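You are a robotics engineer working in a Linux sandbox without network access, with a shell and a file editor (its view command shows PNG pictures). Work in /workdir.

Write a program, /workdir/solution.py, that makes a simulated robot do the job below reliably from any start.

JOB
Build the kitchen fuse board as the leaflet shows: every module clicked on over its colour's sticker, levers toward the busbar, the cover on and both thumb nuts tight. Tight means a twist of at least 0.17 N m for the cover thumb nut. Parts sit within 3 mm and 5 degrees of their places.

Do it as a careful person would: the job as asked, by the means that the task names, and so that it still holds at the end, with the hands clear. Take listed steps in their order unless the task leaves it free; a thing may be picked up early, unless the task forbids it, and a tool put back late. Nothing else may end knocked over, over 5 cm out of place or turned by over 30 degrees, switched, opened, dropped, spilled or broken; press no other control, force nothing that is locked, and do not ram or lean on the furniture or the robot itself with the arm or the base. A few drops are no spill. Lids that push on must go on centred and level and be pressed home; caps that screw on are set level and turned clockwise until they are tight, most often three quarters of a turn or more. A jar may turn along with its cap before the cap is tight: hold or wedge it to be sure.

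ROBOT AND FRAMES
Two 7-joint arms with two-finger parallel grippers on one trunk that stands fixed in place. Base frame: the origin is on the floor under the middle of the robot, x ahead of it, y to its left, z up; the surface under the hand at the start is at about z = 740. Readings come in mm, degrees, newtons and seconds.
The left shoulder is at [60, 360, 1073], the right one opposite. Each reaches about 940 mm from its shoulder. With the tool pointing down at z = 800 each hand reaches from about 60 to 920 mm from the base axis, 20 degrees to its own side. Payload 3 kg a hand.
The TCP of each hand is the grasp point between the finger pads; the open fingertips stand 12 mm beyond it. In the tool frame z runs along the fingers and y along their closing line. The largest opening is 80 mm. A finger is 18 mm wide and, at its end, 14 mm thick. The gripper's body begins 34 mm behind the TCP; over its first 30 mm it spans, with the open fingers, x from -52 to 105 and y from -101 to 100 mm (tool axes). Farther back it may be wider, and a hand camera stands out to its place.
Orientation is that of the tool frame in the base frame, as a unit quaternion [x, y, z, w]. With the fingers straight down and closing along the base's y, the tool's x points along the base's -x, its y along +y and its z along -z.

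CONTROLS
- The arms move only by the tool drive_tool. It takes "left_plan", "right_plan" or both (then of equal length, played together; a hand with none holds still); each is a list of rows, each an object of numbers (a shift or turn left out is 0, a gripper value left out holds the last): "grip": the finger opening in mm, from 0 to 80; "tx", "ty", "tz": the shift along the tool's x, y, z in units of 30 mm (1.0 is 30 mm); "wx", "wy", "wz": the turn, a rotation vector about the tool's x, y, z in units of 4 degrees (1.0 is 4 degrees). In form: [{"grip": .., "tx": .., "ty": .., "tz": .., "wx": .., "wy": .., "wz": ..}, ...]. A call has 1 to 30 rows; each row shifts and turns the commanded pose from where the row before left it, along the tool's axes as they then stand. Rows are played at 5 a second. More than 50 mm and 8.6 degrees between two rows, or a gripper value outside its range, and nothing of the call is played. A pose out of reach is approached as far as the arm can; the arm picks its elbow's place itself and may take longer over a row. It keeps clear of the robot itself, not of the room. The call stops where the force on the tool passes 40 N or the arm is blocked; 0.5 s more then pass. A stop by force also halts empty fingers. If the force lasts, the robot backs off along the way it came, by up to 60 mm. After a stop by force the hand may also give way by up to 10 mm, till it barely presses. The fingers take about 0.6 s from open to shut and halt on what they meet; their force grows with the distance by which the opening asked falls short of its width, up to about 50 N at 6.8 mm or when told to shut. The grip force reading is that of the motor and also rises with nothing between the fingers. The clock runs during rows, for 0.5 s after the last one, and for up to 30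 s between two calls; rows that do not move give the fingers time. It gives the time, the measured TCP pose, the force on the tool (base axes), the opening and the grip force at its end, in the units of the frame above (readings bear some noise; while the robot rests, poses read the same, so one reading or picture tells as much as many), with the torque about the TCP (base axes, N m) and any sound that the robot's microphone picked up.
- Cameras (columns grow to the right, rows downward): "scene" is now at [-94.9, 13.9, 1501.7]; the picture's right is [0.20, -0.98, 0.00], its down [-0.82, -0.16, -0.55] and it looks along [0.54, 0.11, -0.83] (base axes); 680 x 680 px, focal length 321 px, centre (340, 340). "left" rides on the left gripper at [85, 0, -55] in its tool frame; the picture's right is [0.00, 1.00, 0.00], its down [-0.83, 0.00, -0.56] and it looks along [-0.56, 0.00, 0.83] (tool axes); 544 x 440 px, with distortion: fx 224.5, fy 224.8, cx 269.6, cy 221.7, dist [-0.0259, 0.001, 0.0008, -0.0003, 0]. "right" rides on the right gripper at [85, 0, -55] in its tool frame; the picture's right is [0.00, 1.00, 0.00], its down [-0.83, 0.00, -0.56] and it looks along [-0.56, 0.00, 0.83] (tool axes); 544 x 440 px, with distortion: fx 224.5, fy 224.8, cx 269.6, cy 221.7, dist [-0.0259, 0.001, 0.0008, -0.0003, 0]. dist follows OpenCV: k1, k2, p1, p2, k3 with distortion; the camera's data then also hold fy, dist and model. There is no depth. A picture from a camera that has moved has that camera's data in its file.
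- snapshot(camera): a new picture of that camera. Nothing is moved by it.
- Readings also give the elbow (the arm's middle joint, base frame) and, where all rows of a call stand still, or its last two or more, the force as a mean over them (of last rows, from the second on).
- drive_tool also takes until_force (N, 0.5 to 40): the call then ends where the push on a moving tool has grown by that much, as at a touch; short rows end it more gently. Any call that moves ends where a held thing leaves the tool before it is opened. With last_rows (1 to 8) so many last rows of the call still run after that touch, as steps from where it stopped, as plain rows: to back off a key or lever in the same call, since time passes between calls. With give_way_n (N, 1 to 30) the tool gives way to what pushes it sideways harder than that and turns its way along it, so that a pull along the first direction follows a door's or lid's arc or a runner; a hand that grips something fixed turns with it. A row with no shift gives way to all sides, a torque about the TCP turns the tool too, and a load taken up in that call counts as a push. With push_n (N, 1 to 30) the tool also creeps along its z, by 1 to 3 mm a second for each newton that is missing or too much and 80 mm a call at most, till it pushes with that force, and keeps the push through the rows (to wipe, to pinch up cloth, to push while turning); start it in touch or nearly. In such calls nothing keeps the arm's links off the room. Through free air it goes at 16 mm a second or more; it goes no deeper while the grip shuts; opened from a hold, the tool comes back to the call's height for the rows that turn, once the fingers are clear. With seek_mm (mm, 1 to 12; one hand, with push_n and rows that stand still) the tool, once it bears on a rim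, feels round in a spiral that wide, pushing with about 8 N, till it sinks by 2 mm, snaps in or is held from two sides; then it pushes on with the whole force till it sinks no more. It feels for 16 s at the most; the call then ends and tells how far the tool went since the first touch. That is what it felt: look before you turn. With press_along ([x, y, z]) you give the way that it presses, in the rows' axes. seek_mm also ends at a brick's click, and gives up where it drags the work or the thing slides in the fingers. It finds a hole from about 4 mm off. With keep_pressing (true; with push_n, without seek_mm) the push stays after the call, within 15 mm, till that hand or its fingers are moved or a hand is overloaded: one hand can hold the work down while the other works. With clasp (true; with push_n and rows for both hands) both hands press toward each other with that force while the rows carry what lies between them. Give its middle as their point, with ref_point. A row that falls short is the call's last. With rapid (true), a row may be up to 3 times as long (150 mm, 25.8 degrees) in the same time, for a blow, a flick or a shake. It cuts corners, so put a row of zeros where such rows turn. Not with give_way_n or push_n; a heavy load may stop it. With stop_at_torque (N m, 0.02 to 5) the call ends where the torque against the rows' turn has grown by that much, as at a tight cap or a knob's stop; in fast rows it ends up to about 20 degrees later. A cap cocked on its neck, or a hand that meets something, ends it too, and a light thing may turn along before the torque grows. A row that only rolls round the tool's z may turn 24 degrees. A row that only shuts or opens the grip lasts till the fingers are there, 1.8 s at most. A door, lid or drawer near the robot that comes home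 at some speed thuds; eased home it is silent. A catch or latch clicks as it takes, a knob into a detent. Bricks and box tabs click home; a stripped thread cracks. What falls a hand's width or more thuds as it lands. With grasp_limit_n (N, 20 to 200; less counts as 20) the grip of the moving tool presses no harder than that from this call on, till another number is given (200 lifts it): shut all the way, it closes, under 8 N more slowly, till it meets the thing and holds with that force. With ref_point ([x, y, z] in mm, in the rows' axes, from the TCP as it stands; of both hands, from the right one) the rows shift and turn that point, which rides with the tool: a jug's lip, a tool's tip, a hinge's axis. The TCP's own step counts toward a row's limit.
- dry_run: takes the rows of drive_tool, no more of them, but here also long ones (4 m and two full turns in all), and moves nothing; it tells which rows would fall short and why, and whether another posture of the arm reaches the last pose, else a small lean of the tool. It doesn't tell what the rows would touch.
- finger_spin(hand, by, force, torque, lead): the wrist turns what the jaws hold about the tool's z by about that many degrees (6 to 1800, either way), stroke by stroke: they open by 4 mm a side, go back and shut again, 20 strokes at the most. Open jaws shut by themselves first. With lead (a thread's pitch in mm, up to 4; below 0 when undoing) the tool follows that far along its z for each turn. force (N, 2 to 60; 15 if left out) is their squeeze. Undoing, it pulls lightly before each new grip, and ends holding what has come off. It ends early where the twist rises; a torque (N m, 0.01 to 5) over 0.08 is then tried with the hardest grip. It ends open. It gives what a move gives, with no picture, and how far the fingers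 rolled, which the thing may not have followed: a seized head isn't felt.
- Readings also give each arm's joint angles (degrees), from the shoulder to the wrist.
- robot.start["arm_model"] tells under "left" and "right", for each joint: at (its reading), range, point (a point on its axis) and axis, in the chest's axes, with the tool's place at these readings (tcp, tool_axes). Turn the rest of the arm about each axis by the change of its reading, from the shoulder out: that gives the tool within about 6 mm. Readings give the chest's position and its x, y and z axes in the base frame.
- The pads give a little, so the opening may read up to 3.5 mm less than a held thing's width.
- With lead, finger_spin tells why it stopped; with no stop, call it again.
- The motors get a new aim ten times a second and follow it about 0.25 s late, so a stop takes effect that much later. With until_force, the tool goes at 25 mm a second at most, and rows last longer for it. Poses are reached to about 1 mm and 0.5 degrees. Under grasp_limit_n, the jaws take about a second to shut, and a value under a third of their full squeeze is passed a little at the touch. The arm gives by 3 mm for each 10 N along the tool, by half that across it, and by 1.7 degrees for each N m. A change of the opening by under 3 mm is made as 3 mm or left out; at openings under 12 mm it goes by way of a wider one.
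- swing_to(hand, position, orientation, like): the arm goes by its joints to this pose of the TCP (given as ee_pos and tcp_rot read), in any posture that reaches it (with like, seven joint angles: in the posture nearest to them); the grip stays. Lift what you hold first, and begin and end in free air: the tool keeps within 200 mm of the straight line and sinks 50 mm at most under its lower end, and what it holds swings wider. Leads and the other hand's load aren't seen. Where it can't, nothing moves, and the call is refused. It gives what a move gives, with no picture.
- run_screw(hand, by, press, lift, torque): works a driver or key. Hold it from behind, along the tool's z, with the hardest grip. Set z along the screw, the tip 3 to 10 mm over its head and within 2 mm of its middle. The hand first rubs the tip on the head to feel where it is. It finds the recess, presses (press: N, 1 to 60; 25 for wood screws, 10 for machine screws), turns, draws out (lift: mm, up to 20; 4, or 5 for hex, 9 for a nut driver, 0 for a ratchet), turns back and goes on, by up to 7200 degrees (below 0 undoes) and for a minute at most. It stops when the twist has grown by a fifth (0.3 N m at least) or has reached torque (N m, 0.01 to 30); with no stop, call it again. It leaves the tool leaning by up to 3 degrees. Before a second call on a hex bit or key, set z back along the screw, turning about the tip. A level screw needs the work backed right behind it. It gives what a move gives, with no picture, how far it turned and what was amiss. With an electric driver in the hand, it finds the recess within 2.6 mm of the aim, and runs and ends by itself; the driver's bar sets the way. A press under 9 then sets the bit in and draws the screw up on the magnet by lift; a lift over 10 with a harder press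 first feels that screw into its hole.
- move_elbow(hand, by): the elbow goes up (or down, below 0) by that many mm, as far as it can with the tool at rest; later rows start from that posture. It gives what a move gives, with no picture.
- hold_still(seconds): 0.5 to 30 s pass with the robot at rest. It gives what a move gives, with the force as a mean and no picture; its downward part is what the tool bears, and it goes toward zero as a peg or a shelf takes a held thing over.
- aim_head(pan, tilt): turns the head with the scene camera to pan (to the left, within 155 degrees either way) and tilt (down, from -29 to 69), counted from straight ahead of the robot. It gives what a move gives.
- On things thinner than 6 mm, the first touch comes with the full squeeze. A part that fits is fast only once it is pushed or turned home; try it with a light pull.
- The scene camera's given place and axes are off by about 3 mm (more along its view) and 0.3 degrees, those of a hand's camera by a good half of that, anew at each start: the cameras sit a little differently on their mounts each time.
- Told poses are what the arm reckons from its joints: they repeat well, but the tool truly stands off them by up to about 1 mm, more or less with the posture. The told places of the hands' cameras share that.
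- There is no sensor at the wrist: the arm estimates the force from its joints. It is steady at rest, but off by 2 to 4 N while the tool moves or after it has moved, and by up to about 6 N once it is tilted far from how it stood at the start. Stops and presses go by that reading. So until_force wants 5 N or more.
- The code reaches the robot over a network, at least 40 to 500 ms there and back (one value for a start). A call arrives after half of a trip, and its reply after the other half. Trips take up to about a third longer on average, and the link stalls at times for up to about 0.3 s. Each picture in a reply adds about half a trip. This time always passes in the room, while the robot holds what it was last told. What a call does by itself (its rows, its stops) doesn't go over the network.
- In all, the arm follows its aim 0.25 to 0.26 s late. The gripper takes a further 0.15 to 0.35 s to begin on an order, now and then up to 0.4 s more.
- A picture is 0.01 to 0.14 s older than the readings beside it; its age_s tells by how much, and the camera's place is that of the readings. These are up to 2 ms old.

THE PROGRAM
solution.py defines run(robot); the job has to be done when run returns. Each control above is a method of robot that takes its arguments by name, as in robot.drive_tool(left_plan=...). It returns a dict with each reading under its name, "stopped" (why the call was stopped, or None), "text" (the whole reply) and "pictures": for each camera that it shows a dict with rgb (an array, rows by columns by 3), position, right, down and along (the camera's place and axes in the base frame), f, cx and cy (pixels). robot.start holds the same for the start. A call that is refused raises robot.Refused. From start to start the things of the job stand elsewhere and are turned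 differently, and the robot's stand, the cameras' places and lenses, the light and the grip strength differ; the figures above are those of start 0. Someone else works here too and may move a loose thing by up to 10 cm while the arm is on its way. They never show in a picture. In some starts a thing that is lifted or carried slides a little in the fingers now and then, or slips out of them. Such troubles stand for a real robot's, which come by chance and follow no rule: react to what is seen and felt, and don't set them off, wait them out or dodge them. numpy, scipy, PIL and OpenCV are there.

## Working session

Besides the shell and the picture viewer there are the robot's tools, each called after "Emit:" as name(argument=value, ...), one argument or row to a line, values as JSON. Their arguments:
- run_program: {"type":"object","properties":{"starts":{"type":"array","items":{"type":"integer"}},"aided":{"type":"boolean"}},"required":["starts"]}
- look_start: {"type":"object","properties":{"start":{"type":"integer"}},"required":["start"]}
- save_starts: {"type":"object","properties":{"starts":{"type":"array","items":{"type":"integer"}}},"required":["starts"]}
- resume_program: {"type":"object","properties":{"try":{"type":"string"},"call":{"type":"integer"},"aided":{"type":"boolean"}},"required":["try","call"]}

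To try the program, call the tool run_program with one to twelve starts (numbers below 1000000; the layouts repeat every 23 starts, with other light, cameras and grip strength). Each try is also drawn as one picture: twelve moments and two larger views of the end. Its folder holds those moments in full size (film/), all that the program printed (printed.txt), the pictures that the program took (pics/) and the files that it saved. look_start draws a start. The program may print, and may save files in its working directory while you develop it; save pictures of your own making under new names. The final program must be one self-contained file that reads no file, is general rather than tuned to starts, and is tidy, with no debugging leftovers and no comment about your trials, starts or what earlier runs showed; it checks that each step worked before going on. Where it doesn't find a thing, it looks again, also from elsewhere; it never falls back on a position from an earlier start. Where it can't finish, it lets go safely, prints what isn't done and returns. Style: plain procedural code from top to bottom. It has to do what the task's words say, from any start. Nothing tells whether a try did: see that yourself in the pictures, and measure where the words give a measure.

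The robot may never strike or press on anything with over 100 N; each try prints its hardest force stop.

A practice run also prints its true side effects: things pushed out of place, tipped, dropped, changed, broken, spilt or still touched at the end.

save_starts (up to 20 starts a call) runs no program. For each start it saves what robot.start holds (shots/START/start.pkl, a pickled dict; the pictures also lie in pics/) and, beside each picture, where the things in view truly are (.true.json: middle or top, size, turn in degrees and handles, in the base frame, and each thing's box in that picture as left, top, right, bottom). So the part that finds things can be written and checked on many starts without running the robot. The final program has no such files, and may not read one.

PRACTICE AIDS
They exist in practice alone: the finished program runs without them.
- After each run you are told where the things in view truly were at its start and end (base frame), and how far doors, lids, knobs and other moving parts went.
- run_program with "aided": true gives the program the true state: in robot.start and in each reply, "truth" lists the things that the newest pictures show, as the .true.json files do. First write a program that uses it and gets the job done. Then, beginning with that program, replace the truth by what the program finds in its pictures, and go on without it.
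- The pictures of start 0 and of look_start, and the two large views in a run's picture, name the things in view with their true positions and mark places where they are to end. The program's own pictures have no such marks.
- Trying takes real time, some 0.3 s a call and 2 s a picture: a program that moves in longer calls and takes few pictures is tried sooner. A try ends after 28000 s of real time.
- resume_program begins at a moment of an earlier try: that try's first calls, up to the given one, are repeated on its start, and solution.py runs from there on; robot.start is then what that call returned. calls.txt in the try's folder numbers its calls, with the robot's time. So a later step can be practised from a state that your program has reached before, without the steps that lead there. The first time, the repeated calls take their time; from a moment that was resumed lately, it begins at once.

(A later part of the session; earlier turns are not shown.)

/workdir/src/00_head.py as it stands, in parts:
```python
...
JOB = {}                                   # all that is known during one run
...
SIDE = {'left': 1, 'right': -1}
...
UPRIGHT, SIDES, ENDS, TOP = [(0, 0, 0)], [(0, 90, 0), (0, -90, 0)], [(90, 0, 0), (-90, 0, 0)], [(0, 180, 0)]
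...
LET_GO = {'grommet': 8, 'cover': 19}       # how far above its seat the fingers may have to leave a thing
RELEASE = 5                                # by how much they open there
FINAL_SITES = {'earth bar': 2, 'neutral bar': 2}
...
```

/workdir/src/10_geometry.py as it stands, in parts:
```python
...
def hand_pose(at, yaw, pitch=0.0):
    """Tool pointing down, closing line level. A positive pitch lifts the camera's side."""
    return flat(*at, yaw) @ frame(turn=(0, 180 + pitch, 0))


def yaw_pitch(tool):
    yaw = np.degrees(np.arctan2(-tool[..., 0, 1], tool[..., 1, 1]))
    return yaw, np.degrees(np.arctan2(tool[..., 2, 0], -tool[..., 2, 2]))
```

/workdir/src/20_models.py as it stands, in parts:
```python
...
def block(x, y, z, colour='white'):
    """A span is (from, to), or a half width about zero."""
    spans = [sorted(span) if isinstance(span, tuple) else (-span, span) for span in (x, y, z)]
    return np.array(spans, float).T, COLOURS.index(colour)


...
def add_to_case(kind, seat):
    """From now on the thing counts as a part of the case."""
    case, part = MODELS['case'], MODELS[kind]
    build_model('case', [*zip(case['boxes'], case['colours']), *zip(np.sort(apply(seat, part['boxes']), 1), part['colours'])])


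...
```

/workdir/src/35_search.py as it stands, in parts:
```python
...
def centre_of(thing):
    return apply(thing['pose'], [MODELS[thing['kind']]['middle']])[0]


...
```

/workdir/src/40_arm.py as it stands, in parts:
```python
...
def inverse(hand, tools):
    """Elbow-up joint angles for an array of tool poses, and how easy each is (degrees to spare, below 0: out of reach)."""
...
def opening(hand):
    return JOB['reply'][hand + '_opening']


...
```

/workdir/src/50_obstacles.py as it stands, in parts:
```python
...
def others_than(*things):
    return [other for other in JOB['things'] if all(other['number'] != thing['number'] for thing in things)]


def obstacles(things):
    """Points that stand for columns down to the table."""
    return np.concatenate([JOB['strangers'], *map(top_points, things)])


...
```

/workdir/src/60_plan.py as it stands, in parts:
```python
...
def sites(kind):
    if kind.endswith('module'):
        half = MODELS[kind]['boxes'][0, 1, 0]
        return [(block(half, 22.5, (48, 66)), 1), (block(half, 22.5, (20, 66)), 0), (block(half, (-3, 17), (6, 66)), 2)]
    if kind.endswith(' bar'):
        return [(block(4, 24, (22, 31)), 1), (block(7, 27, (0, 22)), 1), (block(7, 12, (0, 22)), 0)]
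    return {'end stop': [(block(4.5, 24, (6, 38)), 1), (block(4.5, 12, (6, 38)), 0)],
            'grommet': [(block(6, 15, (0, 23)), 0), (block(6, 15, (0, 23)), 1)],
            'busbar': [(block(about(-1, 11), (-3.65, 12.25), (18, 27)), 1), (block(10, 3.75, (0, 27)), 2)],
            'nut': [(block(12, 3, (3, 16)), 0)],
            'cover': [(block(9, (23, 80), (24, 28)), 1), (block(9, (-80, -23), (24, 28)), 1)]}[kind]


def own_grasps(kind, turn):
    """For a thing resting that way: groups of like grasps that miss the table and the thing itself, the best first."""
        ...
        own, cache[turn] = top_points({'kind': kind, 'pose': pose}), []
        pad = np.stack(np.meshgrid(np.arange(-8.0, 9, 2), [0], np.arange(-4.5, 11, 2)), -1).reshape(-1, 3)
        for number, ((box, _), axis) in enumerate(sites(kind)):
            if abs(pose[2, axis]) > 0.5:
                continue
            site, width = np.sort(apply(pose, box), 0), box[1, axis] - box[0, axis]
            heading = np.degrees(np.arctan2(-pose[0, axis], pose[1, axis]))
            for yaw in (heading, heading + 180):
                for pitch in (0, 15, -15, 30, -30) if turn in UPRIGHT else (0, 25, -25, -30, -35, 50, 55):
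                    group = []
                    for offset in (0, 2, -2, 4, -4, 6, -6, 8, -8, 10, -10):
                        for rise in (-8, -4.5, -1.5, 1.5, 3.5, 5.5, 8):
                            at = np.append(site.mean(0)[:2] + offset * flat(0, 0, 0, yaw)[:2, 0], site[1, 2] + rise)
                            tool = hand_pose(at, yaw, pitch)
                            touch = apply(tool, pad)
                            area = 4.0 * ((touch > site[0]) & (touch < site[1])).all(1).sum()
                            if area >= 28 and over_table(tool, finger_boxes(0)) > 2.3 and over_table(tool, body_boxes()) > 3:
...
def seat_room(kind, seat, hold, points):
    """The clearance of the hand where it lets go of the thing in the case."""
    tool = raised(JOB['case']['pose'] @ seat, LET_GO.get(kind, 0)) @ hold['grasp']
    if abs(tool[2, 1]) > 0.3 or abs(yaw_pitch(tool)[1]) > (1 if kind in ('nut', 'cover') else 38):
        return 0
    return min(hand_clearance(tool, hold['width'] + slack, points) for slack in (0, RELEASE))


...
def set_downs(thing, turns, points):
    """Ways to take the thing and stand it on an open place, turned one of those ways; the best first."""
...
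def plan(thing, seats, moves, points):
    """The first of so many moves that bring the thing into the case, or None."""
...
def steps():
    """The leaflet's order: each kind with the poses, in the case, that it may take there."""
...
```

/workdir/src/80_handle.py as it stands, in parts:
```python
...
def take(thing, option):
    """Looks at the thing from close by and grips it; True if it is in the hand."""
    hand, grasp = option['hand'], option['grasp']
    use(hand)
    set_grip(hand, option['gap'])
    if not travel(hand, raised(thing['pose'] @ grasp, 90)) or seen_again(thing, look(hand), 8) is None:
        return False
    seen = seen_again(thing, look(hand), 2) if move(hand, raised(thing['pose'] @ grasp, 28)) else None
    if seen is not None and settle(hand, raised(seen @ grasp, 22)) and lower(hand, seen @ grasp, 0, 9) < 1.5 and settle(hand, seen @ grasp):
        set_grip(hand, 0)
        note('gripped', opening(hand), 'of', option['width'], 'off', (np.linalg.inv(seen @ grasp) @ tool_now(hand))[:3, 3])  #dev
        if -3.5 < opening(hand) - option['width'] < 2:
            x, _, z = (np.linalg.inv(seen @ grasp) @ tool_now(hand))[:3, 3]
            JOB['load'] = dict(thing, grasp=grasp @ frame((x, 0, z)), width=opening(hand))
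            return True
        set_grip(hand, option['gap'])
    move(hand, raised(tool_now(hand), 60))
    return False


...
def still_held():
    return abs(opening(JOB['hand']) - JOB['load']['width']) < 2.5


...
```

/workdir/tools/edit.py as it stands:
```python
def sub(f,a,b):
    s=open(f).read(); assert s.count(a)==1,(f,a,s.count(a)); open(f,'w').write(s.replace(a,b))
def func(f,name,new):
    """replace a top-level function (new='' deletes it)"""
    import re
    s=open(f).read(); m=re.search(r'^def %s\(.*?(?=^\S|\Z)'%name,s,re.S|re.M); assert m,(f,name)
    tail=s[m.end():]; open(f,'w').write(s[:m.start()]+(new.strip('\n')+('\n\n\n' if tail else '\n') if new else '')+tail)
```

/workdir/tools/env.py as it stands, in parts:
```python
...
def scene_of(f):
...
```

```bash
cd /workdir && export OMP_NUM_THREADS=1; python tools/why.py runs/014_start29 'purple module' | head -12;  python tools/why.py runs/014_start32 'purple module' | head -12; python tools/why.py runs/014_start27 'cover' | head -22; python tools/why.py runs/010_start33 'end stop' 1| head -12; python - <<'E'
exec(open('/workdir/tools/env.py').read())
for h in SIDE: print(JOB['arms'][h]['range'])
for x in (850,880,900,920,940):
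  print(x,[(p,np.round(inverse('right',np.array([hand_pose((x,-50,z),180,p) for z in (805,850,895)]))[1]).tolist()) for p in (-30,-15,0,15,30)])
print(inverse('right',np.array([hand_pose((890,-50,z),180,0) for z in (805,850,895)])))
E
```

```text
purple module [891.03 -14.77 776.98] (0, 0, 0) []
  site 0 n60 y180 p0 gap 59.0 reach [(-1, -1), (-1, -1)] seat [0]
  site 0 n52 y180 p15 gap 59.0 reach [(-1, -1), (-1, -1)] seat [0]
  site 0 n52 y180 p-15 gap 59.0 reach [(-1, -1), (-1, -1)] seat [0]
  site 0 n49 y180 p30 gap 59.0 reach [(-1, -1), (-1, -1)] seat [0]
  site 0 n49 y180 p-30 gap 59.0 reach [(-1, -1), (-1, -1)] seat [0]
  site 0 n60 y0 p0 gap 59.0 reach [(-1, -1), (-1, -1)] seat [0]
  site 0 n52 y0 p15 gap 59.0 reach [(-1, -1), (-1, -1)] seat [0]
  site 0 n52 y0 p-15 gap 59.0 reach [(-1, -1), (-1, -1)] seat [0]
  site 0 n49 y0 p30 gap 59.0 reach [(-1, -1), (-1, -1)] seat [2.5]
  site 0 n49 y0 p-30 gap 59.0 reach [(-1, -1), (-1, -1)] seat [0]
  site 1 n77 y90 p0 gap 31.0 reach [(-1, -1), (-1, -1)] seat [0]
purple module [901.05 -48.94 776.34] (0, 0, 0) [('end stop', array([836.,   9.]))]
  site 0 n60 y-179 p0 gap 59.0 reach [(-1, -1), (-1, -1)] seat [0]
  site 0 n52 y-179 p15 gap 59.0 reach [(-1, -1), (-1, -1)] seat [0]
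  site 0 n52 y-179 p-15 gap 59.0 reach [(-1, -1), (-1, -1)] seat [4]
  site 0 n49 y-179 p30 gap 59.0 reach [(-1, -1), (-1, -1)] seat [0]
  site 0 n49 y-179 p-30 no room: body 0 strangers 0 fingers 12
  site 0 n60 y1 p0 gap 59.0 reach [(-1, -1), (-1, -1)] seat [0]
  site 0 n52 y1 p15 gap 59.0 reach [(-1, -1), (-1, -1)] seat [7]
  site 0 n52 y1 p-15 gap 59.0 reach [(-1, -1), (-1, -1)] seat [0]
  site 0 n49 y1 p30 no room: body 0 strangers 0 fingers 12
  site 0 n49 y1 p-30 gap 59.0 reach [(-1, -1), (-1, -1)] seat [0]
  site 1 n77 y91 p0 gap 31.0 reach [(-1, -1), (-1, -1)] seat [0]
cover [ 569.86 -156.52  753.93] (0, 0, 0) [('case', array([565.,  21.]))]
  site 0 n41 y180 p0 no room: body 0 strangers 0 fingers 2.5
  site 0 n61 y180 p15 no room: body 0 strangers 0 fingers 1.5
  site 0 n61 y180 p-15 no room: body 0 strangers 0 fingers 1.5
  site 0 n64 y180 p30 no room: body 0 strangers 0 fingers 1.5
  site 0 n15 y180 p-30 no room: body 0 strangers 0 fingers 4
  site 0 n41 y0 p0 no room: body 0 strangers 0 fingers 2.5
  site 0 n61 y0 p15 no room: body 0 strangers 0 fingers 1.5
  site 0 n61 y0 p-15 no room: body 0 strangers 0 fingers 1.5
  site 0 n64 y0 p30 no room: body 0 strangers 0 fingers 2.5
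  site 0 n15 y0 p-30 no room: body 0 strangers 0 fingers 2.5
  site 1 n41 y180 p0 no room: body 0.6 strangers 12 fingers 0
  site 1 n61 y180 p15 no room: body 0 strangers 12 fingers 0
  site 1 n61 y180 p-15 no room: body 0 strangers 12 fingers 0
  site 1 n64 y180 p30 no room: body 0 strangers 12 fingers 0
  site 1 n15 y180 p-30 no room: body 0 strangers 12 fingers 0
  site 1 n41 y0 p0 no room: body 0.6 strangers 12 fingers 0
  site 1 n61 y0 p15 no room: body 0 strangers 12 fingers 0
  site 1 n61 y0 p-15 no room: body 0 strangers 12 fingers 0
  site 1 n64 y0 p30 no room: body 0 strangers 12 fingers 0
  site 1 n15 y0 p-30 no room: body 0 strangers 12 fingers 0
end stop [832.63 -19.45 758.46] (0, 0, 0) []
  site 0 n60 y16 p0 gap 62.0 reach [(-1, -1), (-1, -1)] seat [0, 0]
  site 0 n63 y16 p15 gap 62.0 reach [(-1, -1), (-1, -1)] seat [0, 0]
  site 0 n63 y16 p-15 gap 62.0 reach [(-1, -1), (6, 6)] seat [0, 0]
  site 0 n58 y16 p30 gap 62.0 reach [(-1, -1), (-1, -1)] seat [0, 0]
  site 0 n58 y16 p-30 gap 62.0 reach [(-1, -1), (25, 25)] seat [0, 0]
  site 0 n60 y-164 p0 gap 62.0 reach [(-1, -1), (-1, -1)] seat [0, 0]
  site 0 n63 y-164 p15 gap 62.0 reach [(-1, -1), (6, 6)] seat [0, 0]
  site 0 n63 y-164 p-15 gap 62.0 reach [(-1, -1), (-1, -1)] seat [0, 0]
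  site 0 n58 y-164 p30 gap 62.0 reach [(-1, -1), (25, 25)] seat [0, 0]
  site 0 n58 y-164 p-30 no room: body 0 strangers 0 fingers 12
  site 1 n74 y-74 p0 gap 23.0 reach [(-1, -1), (-1, -1)] seat [0, 0]
[[-164.0, 164.0], [-99.0, 99.0], [-164.0, 164.0], [6.0, 174.0], [-164.0, 164.0], [-33.0, 179.0], [-209.0, 119.0]]
[[-164.0, 164.0], [-99.0, 99.0], [-164.0, 164.0], [6.0, 174.0], [-164.0, 164.0], [-33.0, 179.0], [-209.0, 119.0]]
850 [(-30, [-1.0, -1.0, -1.0]), (-15, [-1.0, -1.0, -1.0]), (0, [-1.0, -1.0, -1.0]), (15, [-1.0, 9.0, 11.0]), (30, [28.0, 34.0, 36.0])]
880 [(-30, [-1.0, -1.0, -1.0]), (-15, [-1.0, -1.0, -1.0]), (0, [-1.0, -1.0, -1.0]), (15, [-1.0, -1.0, -1.0]), (30, [10.0, 17.0, 20.0])]
900 [(-30, [-1.0, -1.0, -1.0]), (-15, [-1.0, -1.0, -1.0]), (0, [-1.0, -1.0, -1.0]), (15, [-1.0, -1.0, -1.0]), (30, [-1.0, -1.0, -1.0])]
920 [(-30, [-1.0, -1.0, -1.0]), (-15, [-1.0, -1.0, -1.0]), (0, [-1.0, -1.0, -1.0]), (15, [-1.0, -1.0, -1.0]), (30, [-1.0, -1.0, -1.0])]
940 [(-30, [-1.0, -1.0, -1.0]), (-15, [-1.0, -1.0, -1.0]), (0, [-1.0, -1.0, -1.0]), (15, [-1.0, -1.0, -1.0]), (30, [-1.0, -1.0, -1.0])]
(array([[  20.48,   95.  ,    0.  ,   30.  ,   -0.01,   96.06, -159.52],
       [  20.48,   91.25,    0.  ,   30.  ,   -0.01,   98.39, -159.52],
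       [  20.48,   89.27,    0.  ,   30.  ,   -0.01,  103.34, -159.52]]), array([-1., -1., -1.]))
```

```bash
cd /workdir && python - <<'E'
exec(open('tools/edit.py').read())
sub('src/60_plan.py',"""            'cover': [(block(9, (23, 80), (24, 28)), 1), (block(9, (-80, -23), (24, 28)), 1)]}[kind]""",
"""            'cover': [*((block(9, span, (24, 28)), 1) for span in ((23, 80), (-80, -23))),
                      *((block(span, 9, (24, 28)), 0) for span in ((99.6, 125), (-125, -99.6)))]}[kind]""")
sub('src/60_plan.py',"(0, 15, -15, 30, -30) if turn in UPRIGHT","(0, 15, -15, 30, -30, 45, -45, 58) if turn in UPRIGHT")
sub('src/00_head.py',"RELEASE = 5 ","RELEASE = 4 ")
sub('src/80_handle.py',"width=opening(hand))","width=option['width'], opening=opening(hand))")
sub('src/80_handle.py',"JOB['load']['width']) < 2.5","JOB['load']['opening']) < 2.5")
E
export OMP_NUM_THREADS=1; ls -d runs/01[04]_start{27,28,29,30,32,33,34,37} | xargs -P2 -n4 python tools/tplan.py v 2>&1 | sort -s -k1,1n | cut -c1-250 | grep -E 'NO PLAN|total|CLEAR|purple|cover|stop'
```

```text
27  purple module 0.8s r s0 [ 8  0 64] y168 p30>y-179 p30 g14 w16
27  end stop      4.1s l s0 [-8  0 34] y17 p-15>y-179 p-15 g14 w14
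27  end stop      2.2s r s0 [-8  0 34] y19 p-15>y1 p-15 g14 w13
27  cover         3.9s l s2 [112   0  26] y-90 p0>y-150 p0 g14 w23 @817,115 | l s0 [ 0 52 36] y-60 p0>y1 p0 g14 w13
27 total 52 moves 26 clearing for []
28  purple module 4.6s r s0 [ 0  0 64] y-5 p-45>y90 p-45 g14 w22 @375,337 | r s0 [ 4  0 64] y90 p0>y-2 p0 g14 w19
28  end stop      5.2s l s0 [-8  0 34] y15 p-15>y178 p-15 g14 w14
28  end stop      2.4s l s0 [10  0 30] y156 p30>y178 p30 g14 w10
28  cover         4.8s l s2 [112   0  26] y-88 p0>y180 p0 g14 w24 @772,22 | l s0 [ 0 52 36] y-90 p0>y-2 p0 g14 w13
28 total 55 moves 29 clearing for []
29  purple module 5.0s r s0 [ 8  0 64] y180 p58>y90 p-32 g14 w17 @435,324 | r s0 [10  0 63] y90 p-30>y-60 p60 g14 w27 @435,287 | r s0 [ 4  0 64] y120 p0>y2 p0 g14 w19
29  end stop      4.2s l s0 [-8  0 34] y33 p-15>y-178 p-15 g14 w14
29  end stop      2.3s l s0 [ 6  0 34] y-9 p0>y2 p0 g14 w15
29  cover         3.2s l s2 [112   0  26] y-91 p0>y-90 p0 g14 w23 @660,235 | l s0 [ 0 52 36] y180 p0>y-178 p0 g14 w13
29 total 49 moves 31 clearing for []
30  purple module 1.9s r s0 [ 8  0 64] y-2 p-30>y69 p-30 g14 w17
30  end stop      5.4s l s0 [-8  0 34] y2 p-15>y-111 p-15 g14 w14
30  end stop      9.2s r s0 [ 0  0 34] y145 p58>y150 p58 g14 w23 @755,-67 | r s0 [ 6  0 36] y-30 p0>y69 p0 g14 w15
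30  cover         4.4s r s1 [  0 -52  26] y176 p0>y0 p0 g14 w26 @597,-200 | r s0 [ 0 52 36] y180 p0>y69 p0 g14 w13
30 total 87 moves 30 clearing for []
32  purple module 3.1s r s0 [ 0  0 64] y1 p-45>y180 p-45 g14 w20 @377,230 | r s0 [ 4  0 64] y0 p0>y178 p0 g14 w19
32  end stop      4.2s l s0 [-8  0 34] y17 p-15>y178 p-15 g14 w14
32  end stop      2.2s l s0 [-10   0  30] y-170 p30>y178 p30 g14 w11
32  cover         2.7s r s1 [  0 -52  26] y-1 p0>y0 p0 g14 w24 @790,-152 | r s0 [-2 52 36] y180 p0>y178 p0 g14 w11
32 total 60 moves 27 clearing for []
33  purple module 0.8s r s0 [ 6  0 64] y16 p-15>y-1 p-15 g14 w18
33  end stop      4.4s r s0 [-8  0 34] y16 p-15>y179 p-15 g14 w12
33  end stop      9.7s NO PLAN
33  cover         2.7s r s1 [  0 -52  26] y178 p0>y180 p0 g14 w24 @780,-235 | r s0 [ 0 52 36] y180 p0>y179 p0 g14 w11
33 total 45 moves 29 clearing for []
34  purple module 3.9s r s0 [ 0  0 64] y-174 p45>y120 p45 g14 w23 @817,-275 | r s0 [ 4  0 64] y120 p0>y98 p0 g14 w19
34  end stop      4.4s l s0 [10  0 30] y162 p30>y-82 p30 g14 w10
34  end stop      2.5s l s0 [10  0 30] y-22 p-30>y-82 p-30 g14 w9
34  cover         2.8s l s2 [112   0  26] y-83 p0>y-90 p0 g14 w25 @577,-135 | r s0 [ 0 52 36] y180 p0>y98 p0 g14 w10
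34 total 42 moves 27 clearing for []
37  grommet       20.4s CLEAR red module l s0 [ 0  0 64] y-179 p0>y0 p0 g14 w24 @817,337 | l s0 [ 0  4 26] y46 p15>y-85 p15 g14 w15
37  purple module 4.2s r s1 [ 0  8 64] y52 p-45>y-180 p-45 g14 w19 @277,-25 | l s0 [ 6  0 64] y-90 p15>y95 p15 g14 w18
37  end stop      4.4s l s0 [ 8  0 34] y165 p15>y-85 p15 g14 w14
37  end stop      2.4s l s0 [-8  0 34] y8 p-15>y-85 p-15 g14 w13
37  cover         0.6s l s0 [ 0 52 36] y-3 p0>y-85 p0 g14 w12
37 total 85 moves 28 clearing for []
```

```bash
cd /workdir && export OMP_NUM_THREADS=1; cat > /tmp/d.py <<'E'
exec(open('/workdir/tools/env.py').read())
f,kind,idx=sys.argv[1],sys.argv[2],int(sys.argv[3]); scene_of(f)
for k,seats in steps():
    if k==kind and idx==0: break
    if k==kind: idx-=1
    c=[t for t in JOB['things'] if t['kind']==k]
    c.sort(key=lambda t:centre_of(t)[0]); JOB['things']=others_than(c[0]); add_to_case(k,seats[0])
for th in [t for t in JOB['things'] if t['kind']==kind]:
    pts=obstacles(others_than(th)); print(centre_of(th))
    print('seat rooms',[(g[0]['site'],*np.round(yaw_pitch(g[0]['grasp'])).astype(int).tolist(),[max(seat_room(kind,s,h,pts) for h in g) for s in seats]) for g in own_grasps(kind,UPRIGHT[0]) if g[0]['site']==0 and abs(yaw_pitch(g[0]['grasp'])[1])<40])
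    for _,o in zip(range(5),set_downs(th,UPRIGHT,pts)):
        print(o['hand'],o['site'],o['goal'][:2,3],np.round(yaw_pitch(o['goal']@o['grasp'])),round(o['worth'],1),bool(plan(dict(th,pose=o['goal']),seats,1,pts)))
E
python /tmp/d.py runs/014_start29 'purple module' 0; python /tmp/d.py runs/010_start33 'end stop' 1
```

```text
[891.03 -14.77 776.98]
seat rooms [(0, 0, 0, [7]), (0, 0, 15, [4]), (0, 0, -15, [7]), (0, 0, 30, [4]), (0, 0, -30, [1.5]), (0, 180, 0, [7]), (0, 180, 15, [7]), (0, 180, -15, [4]), (0, 180, 30, [7]), (0, 180, -30, [4])]
[907.79 -88.65 758.61]
seat rooms [(0, 0, 0, [0.6, 0.6]), (0, 0, 15, [1.5, 0]), (0, 0, -15, [0, 1.5]), (0, 0, 30, [0.6, 0]), (0, 0, -30, [0, 0.6]), (0, 180, 0, [0.6, 0.6]), (0, 180, 15, [0, 1.5]), (0, 180, -15, [1.5, 0]), (0, 180, 30, [0, 0.6]), (0, 180, -30, [0.6, 0])]
```

```bash
cd /workdir && ls && wc -l src/*.py exp/dev.py && cat build.sh && cat src/00_head.py src/10_geometry.py src/20_models.py
```

```text
__pycache__
build.sh
exp
pics
runs
shots
solution.py
src
start0
tools
view
   57 src/00_head.py
   39 src/10_geometry.py
  166 src/20_models.py
  163 src/30_vision.py
  254 src/35_search.py
  179 src/40_arm.py
  126 src/50_obstacles.py
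  210 src/60_plan.py
  100 src/70_survey.py
   89 src/80_handle.py
  131 src/85_insert.py
   48 src/90_run.py
   61 exp/dev.py
 1623 total
#!/bin/bash
# ./build.sh [exp files]   dev build;  RES=runs/x/stateNNNN.pkl ./build.sh ... embeds a state;  ./build.sh final
cd /workdir
if [ "$1" = final ]; then cat src/*.py | python tools/strip.py > solution.py
else cat src/*.py exp/dev.py > solution.py; for f in "$@"; do cat exp/$f.py >> solution.py; done
  if [ -n "$RES" ]; then python -c "import base64,zlib;print('RESUME =',base64.b64encode(zlib.compress(open('$RES','rb').read())))" >> solution.py; fi
fi
python -m py_compile solution.py; python -m pyflakes solution.py 2>/dev/null
"""Builds the kitchen fuse board in the leaflet's order."""
import cv2
import numpy as np
from scipy.spatial.transform import Rotation

JOB = {}                                   # all that is known during one run
MODELS = {}
SIDE = {'left': 1, 'right': -1}
SHOULDER = (60.0, 360.0)
EASY_LOW = np.array([-150, -90, -150, 30, -150, -25, -209.0])
EASY_HIGH = np.array([150, 95, 150, 168, 150, 170, 119.0])
CAMERA_AT, CAMERA_LEAN = (85.2, 0.0, -55.4), -34.2
COLOURS = ('table', 'white', 'grey', 'dark', 'red', 'yellow', 'orange', 'pink', 'purple', 'blue', 'green')

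# Places in the case: x along the rail from the red end, y from the busbar toward the notches.
RAIL = (('red', -81, 2), ('yellow', -45, 2), ('dark', -18, 1), ('purple', 0, 1), ('blue', 18, 1), ('orange', 36, 1),
        ('pink', 54, 1), ('green', 72, 1), ('white', 90, 1))
SOCKETS = {'earth bar': (-45.0, 57.8), 'neutral bar': (45.0, 57.8)}
BUSBAR = (10.0, -53.0)
STUDS = ((-104.0, 56.0), (104.0, -56.0))

BODY_ROW = 380                             # below this row of its picture the hand hides the view
FINGER_EDGES = (((9.05, 1.5, 9.53), (9.05, 13.2, 9.53)), ((9.05, 9.15, 8), (9.05, 9.15, -4.1)),
                ((9.05, 14.21, 8), (9.05, 14.21, -4.1)), ((7.5, 8.02, -5.63), (-5, 8.02, -5.63)),
                ((-8.07, 1.5, -5.63), (-8.07, 6.1, -5.63)), ((9.05, 3, -5.63), (9.05, 8.1, -5.63)),
                ((9.05, 17.02, -8), (10, 24, -20)))

# Log colour ratios (red over green, blue over green) of the paints, against white.
HUES = {'red': (1.1, -0.05), 'yellow': (0.22, -1.1), 'orange': (0.7, -0.55), 'pink': (0.62, 0.3), 'purple': (0.55, 1.0),
        'blue': (-0.5, 0.8), 'green': (-0.8, -0.62)}
WARMTH = (0.72, -0.69)                     # the way in which sunlight shifts them
CELL, LAYER, LAYERS = 2.5, 4.0, 22         # the grid in which things are searched
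UPRIGHT, SIDES, ENDS, TOP = [(0, 0, 0)], [(0, 90, 0), (0, -90, 0)], [(90, 0, 0), (-90, 0, 0)], [(0, 180, 0)]
TWO_WAY = ('grommet', 'end stop', 'white module', 'earth bar', 'neutral bar')   # the same when turned end for end
SEARCH_ORDER = (('case', 'cover'),
                ('busbar', 'earth bar', 'neutral bar', *(colour + ' module' for colour in HUES)),
                ('dark module', 'white module', 'end stop'), ('nut', 'grommet'))
LEAST_MERIT = 0.07
AREA = (120, -600), (1080, 600)            # the part of the room that is searched
FARTHEST = 990                             # no hand gets at a thing that is farther ahead
TALLEST = 300                              # nothing on the table is taken to be higher
LEAFLET_SLOPE = 1.8                        # the leaflet leans back, which the views from above cannot tell
MARGINS = (12, 7, 4, 2.5, 1.5, 0.6)        # the steps in which clearance is measured
LET_GO = {'grommet': 8, 'cover': 19}       # how far above its seat the fingers may have to leave a thing
RELEASE = 4                                # by how much they open there
FINAL_SITES = {'earth bar': 2, 'neutral bar': 2}

# Where the left hand stands for each survey picture (x, y, yaw, pitch); the right hand stands 400 mm to its right.
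SURVEY = ((330, 300, 0, 20), (330, 100, 0, 20), (500, 100, 0, 34), (500, 300, 0, 34), (620, 300, 180, 34), (620, 100, 180, 34),
          (800, 100, 180, 34), (800, 300, 180, 34))
SURVEY_HEIGHT = 1050
PARK = (380, 460, 1330)
# How far above its seat a thing begins to enter it.
ENTRY = {'grommet': 23, 'busbar': 11, 'earth bar': 7, 'neutral bar': 7, 'cover': 20, 'nut': 14}
HOVER = 85                                 # from this height over its seat a thing is lined up
GAP = 1.2                                  # by so much more it keeps off its neighbour on the rail until it snaps on
PRESS = 35                                 # N

# ---------------------------------------------------------------- poses (4 x 4, mm and degrees)

def frame(at=(0, 0, 0), turn=(0, 0, 0)):
    """Pose from a place and a rotation vector."""
    pose = np.eye(4)
    pose[:3, :3] = Rotation.from_rotvec(turn, degrees=True).as_matrix()
    pose[:3, 3] = at
    return pose


def flat(x, y, z, yaw=0.0):
    return frame((x, y, z), (0, 0, yaw))


def raised(pose, dz):
    return frame((0, 0, dz)) @ pose


def apply(pose, points):
    return np.asarray(points, float) @ np.swapaxes(pose[..., :3, :3], -1, -2) + pose[..., None, :3, 3]


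def rotation_vector(pose):
    return Rotation.from_matrix(pose[..., :3, :3]).as_rotvec(degrees=True)


def wrap(angle):
    return (angle + 180.0) % 360.0 - 180.0


def hand_pose(at, yaw, pitch=0.0):
    """Tool pointing down, closing line level. A positive pitch lifts the camera's side."""
    return flat(*at, yaw) @ frame(turn=(0, 180 + pitch, 0))


def yaw_pitch(tool):
    yaw = np.degrees(np.arctan2(-tool[..., 0, 1], tool[..., 1, 1]))
    return yaw, np.degrees(np.arctan2(tool[..., 2, 0], -tool[..., 2, 2]))

# ---------------------------------------------------------------- what the things look like
# Each thing is a set of coloured blocks in its own frame: z up from its foot, as it stands in the board.

def block(x, y, z, colour='white'):
    """A span is (from, to), or a half width about zero."""
    spans = [sorted(span) if isinstance(span, tuple) else (-span, span) for span in (x, y, z)]
    return np.array(spans, float).T, COLOURS.index(colour)


def about(middle, half):
    return middle - half, middle + half


def case_blocks():
    blocks = [block(125, 80, (0, 3)), block(125, (-80, -77), (0, 30)), block(125, (77, 80), (0, 10)),
              block(112.3, 17.5, (3, 11.3), 'grey')]
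    blocks += [block(about(x, 1.5), 80, (0, 30)) for x in (-123.5, 123.5)]
    blocks += [block(span, (77, 80), (0, 30)) for span in ((-125, -64), (-40, -12), (12, 40), (64, 125))]
    blocks += [block(about(x, units * 9 - 1.5), (-4.9, 17.35), (11, 11.6), colour) for colour, x, units in RAIL]
    blocks += [block(about(x, 6.9), (-13.4, -8.45), (11, 11.6), 'dark') for x in range(-100, 101, 25)]
    for side in (1, -1):
        for x, y in SOCKETS.values():
            blocks += [block(about(x, 27.4), about(y + side * 8.7, 1), (3, 9.4), 'dark'),
                       block(about(x + side * 29, 1.3), about(y, 7.6), (3, 9.4), 'dark')]
        blocks += [block(about(BUSBAR[0] + side * 50, 5.7), about(BUSBAR[1] + y, 1), (3, 14), 'dark') for y in (-5.25, 5.25)]
        blocks.append(block(about(BUSBAR[0] + side * 72, 1.25), about(BUSBAR[1], 4.7), (3, 11.9), 'dark'))
    for x, y in STUDS:
        blocks += [block(about(x, 4.5), about(y, 4.5), (3, 55), 'yellow'), block(about(x, 2.7), about(y, 2.7), (55, 72), 'grey')]
    return blocks


def module_blocks(colour, units):
    half = units * 9 - 0.5
    blocks = [block(half, 40, (6, 48)), block(half, (18, 40), (0, 6)), block(half, (-40, -18), (0, 6)),
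              block(half, 22.5, (48, 66))]
    if colour != 'white':
        blocks += [block(half - 2, (-12.8, -5), (66, 73.7), colour), block(half - 0.6, (15.1, 21.2), (66, 66.3), colour),
                   block(half - 1.6, (-5, 2.8), (66, 66.3), 'dark')]
    return blocks


def bar_blocks(colour):
    return [block(6.9, 27, (0, 22), colour), block(4, 24, (22, 31), 'yellow'),
            *(block(2, about(y, 2), (31, 32.8), 'grey') for y in range(-20, 21, 8))]


def kind_blocks():
    kinds = {colour + ' module': module_blocks(colour, units) for colour, _, units in RAIL}
    kinds['case'] = case_blocks()
    kinds['cover'] = [block(125, (23, 80), (0, 28)), block(125, (-80, -23), (0, 28)), block((99.6, 125), 23, (0, 28)),
                      block((-125, -99.6), 23, (0, 28)), block(62, (38, 66), (28, 28.3), 'yellow')]
    kinds['grommet'] = [block(5.8, 11.5, (3, 22.8), 'dark')] + [block(span, 14.7, (0, 22.8), 'dark') for span in ((2.2, 5.8), (-5.8, -2.2))]
    kinds['busbar'] = [block(69.9, 3.65, (0, 27), 'yellow')]
    kinds['busbar'] += [block(about(x, 2.4), (3.65, 12.25), (22.8, 24), 'orange') for x in range(-64, 63, 18)]
    kinds['earth bar'], kinds['neutral bar'] = bar_blocks('green'), bar_blocks('blue')
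    kinds['end stop'] = [block(4.5, 24, (6, 38), 'grey')] + [block(4.5, span, (0, 6), 'grey') for span in ((18, 24), (-24, -18))]
    kinds['nut'] = [block(x, y, (0, 16), 'dark') for x, y in ((11, 4.6), (8.4, 8.4), (4.6, 11))]
    kinds['nut'] += [block(x, y, (16, 16.3), 'yellow') for x, y in ((3, (2.8, 4.6)), (3, (-4.6, -2.8)), ((2.8, 4.6), 3), ((-4.6, -2.8), 3))]
    return kinds


def holder(points, boxes):
    """For each point the last box that holds it, or -1."""
    inside = ((points[:, None] > boxes[:, 0]) & (points[:, None] < boxes[:, 1])).all(2)
    return np.where(inside.any(1), len(boxes) - 1 - inside[:, ::-1].argmax(1), -1)


def spread(low, high, spacing):
    count = max(1, int(round((high - low) / spacing)))
    return low + (np.arange(count) + 0.5) / count * (high - low)


def edge_samples(boxes, colours, spacing):
    """Points on the edges that show, and the edges' directions."""
    points, axes = [], []
    for box in boxes:
        for axis in np.flatnonzero(box[1] - box[0] > 1.9):
            spans = [spread(box[0, k] + 0.5, box[1, k] - 0.5, spacing) if k == axis else box[:, k] for k in range(3)]
            points.append(np.stack(np.meshgrid(*spans), -1).reshape(-1, 3))
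            axes += [axis] * len(points[-1])
    points, axes, unit = np.concatenate(points), np.array(axes), np.eye(3)
    around = np.stack([holder(points + 0.1 * (a * unit[axes - 1] + b * unit[axes - 2]), boxes)
                       for a in (1, -1) for b in (1, -1)], 1)
    shows = (around >= 0).sum(1) % 2 == 1
    shows |= (around < 0).any(1) & (np.diff(np.sort(np.append(colours, -1)[around], 1)) > 0).all(1, where=[False, True, True])
    return points[shows], unit[axes[shows]]


def face_samples(boxes, colours, spacing):
    """Points on the outer faces, with their normals and colours."""
    points, normals, paints = [], [], []
    for box, colour in zip(boxes, colours):
        for axis in range(3):
            for end in (0, 1):
                spans = [box[end:end + 1, k] if k == axis else spread(box[0, k], box[1, k], spacing) for k in range(3)]
                grid = np.stack(np.meshgrid(*spans), -1).reshape(-1, 3)
                normal = np.eye(3)[axis] * (2 * end - 1)
                grid = grid[holder(grid + 0.1 * normal, boxes) < 0]
                if np.delete(box[1] - box[0], axis).min() > 1:
                    points += list(grid)
                    normals += [normal] * len(grid)
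                    paints += [colour] * len(grid)
    return np.array(points), np.array(normals), np.array(paints)


def rings_of(kind):
    """The round edges of a thing, all level: x, y, z and radius."""
    if kind.endswith('module') and kind != 'white module':
        return [(x, y, 48.1, 4) for x in ((-9, 9) if kind in ('red module', 'yellow module') else (0,)) for y in (-31, 31)]
    return {'cover': [(x, y, 28.1, 3.5) for x, y in STUDS],
            'nut': [(0, 0, 16, 12), (0, 0, 0, 12), (0, 0, 16.3, 4.8), (0, 0, 16.3, 2.7)]}.get(kind, [])


def ring_samples(x, y, z, radius):
    turn = np.linspace(0, 2 * np.pi, int(3 * radius) + 6, endpoint=False)
    return np.c_[x + radius * np.cos(turn), y + radius * np.sin(turn), z + 0 * turn], np.c_[-np.sin(turn), np.cos(turn), 0 * turn]


def build_model(kind, blocks):
    boxes, colours = np.array([box for box, _ in blocks]), np.array([colour for _, colour in blocks])
    size = np.ptp(boxes.reshape(-1, 3), axis=0).max()
    spacing = 5.0 if size > 200 else 3.0 if size > 60 else 2.0
    straight = [] if kind == 'nut' else [edge_samples(boxes, colours, 0.8 * spacing)]
    edges, directions = (np.concatenate(part) for part in zip(*straight, *(ring_samples(*ring) for ring in rings_of(kind))))
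    faces, normals, paints = face_samples(boxes, colours, spacing)
    MODELS[kind] = {'boxes': boxes, 'colours': colours, 'edges': edges, 'directions': directions, 'faces': faces, 'normals': normals,
                    'paints': paints, 'middle': (edges.min(0) + edges.max(0)) / 2, 'radius': np.linalg.norm(np.ptp(edges, axis=0)) / 2}


def add_to_case(kind, seat):
    """From now on the thing counts as a part of the case."""
    case, part = MODELS['case'], MODELS[kind]
    build_model('case', [*zip(case['boxes'], case['colours']), *zip(np.sort(apply(seat, part['boxes']), 1), part['colours'])])


def finger_boxes(gap):
    steps = ((9.1, 14.3, (-6, 12)), (9.3, 18, (-10, -6)), (9.6, 21, (-15, -10)), (10, 24, (-20, -15)), (10.3, 25.5, (-25, -20)),
             (10.5, 26.5, (-36, -25)))
    return np.array([block(half, (side * gap / 2, side * (gap / 2 + thick)), z)[0] for side in (1, -1) for half, thick, z in steps])


def body_boxes():
    """The gripper's body, its camera and the wrist in the tool frame."""
    spans = ((19, 102, (-46, -34)), ((-52, 33), 102, (-75, -45)), (33, 102, (-100, -75)), ((72, 96), 17, (-84, -50)),
             ((30, 115), 17, (-92, -66)), (48, 48, (-150, -100)))
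    return np.array([block(*span)[0] for span in spans])


def crosses(points, directions, boxes, reach=1.0):
    """Whether the rays from the points meet any of the boxes within reach times their length."""
    directions = np.where(abs(directions) < 1e-6, 1e-6, directions).astype(np.float32)
    enter, leave = np.float32(0), np.float32(reach)
    for k in range(3):
        low, high = ((boxes[:, end, k] - points[:, k, None]).astype(np.float32) / directions[..., k, None] for end in (0, 1))
        enter, leave = np.maximum(enter, np.minimum(low, high)), np.minimum(leave, np.maximum(low, high))
    return (enter < leave).any(1)


def grown(boxes, margin):
    return boxes + np.array([-margin, margin])[:, None]


def corners(boxes):
    pick = np.array(np.meshgrid(*[(0, 1)] * 3)).reshape(3, -1).T
    return boxes[..., pick, [0, 1, 2]].reshape(-1, 3)
```

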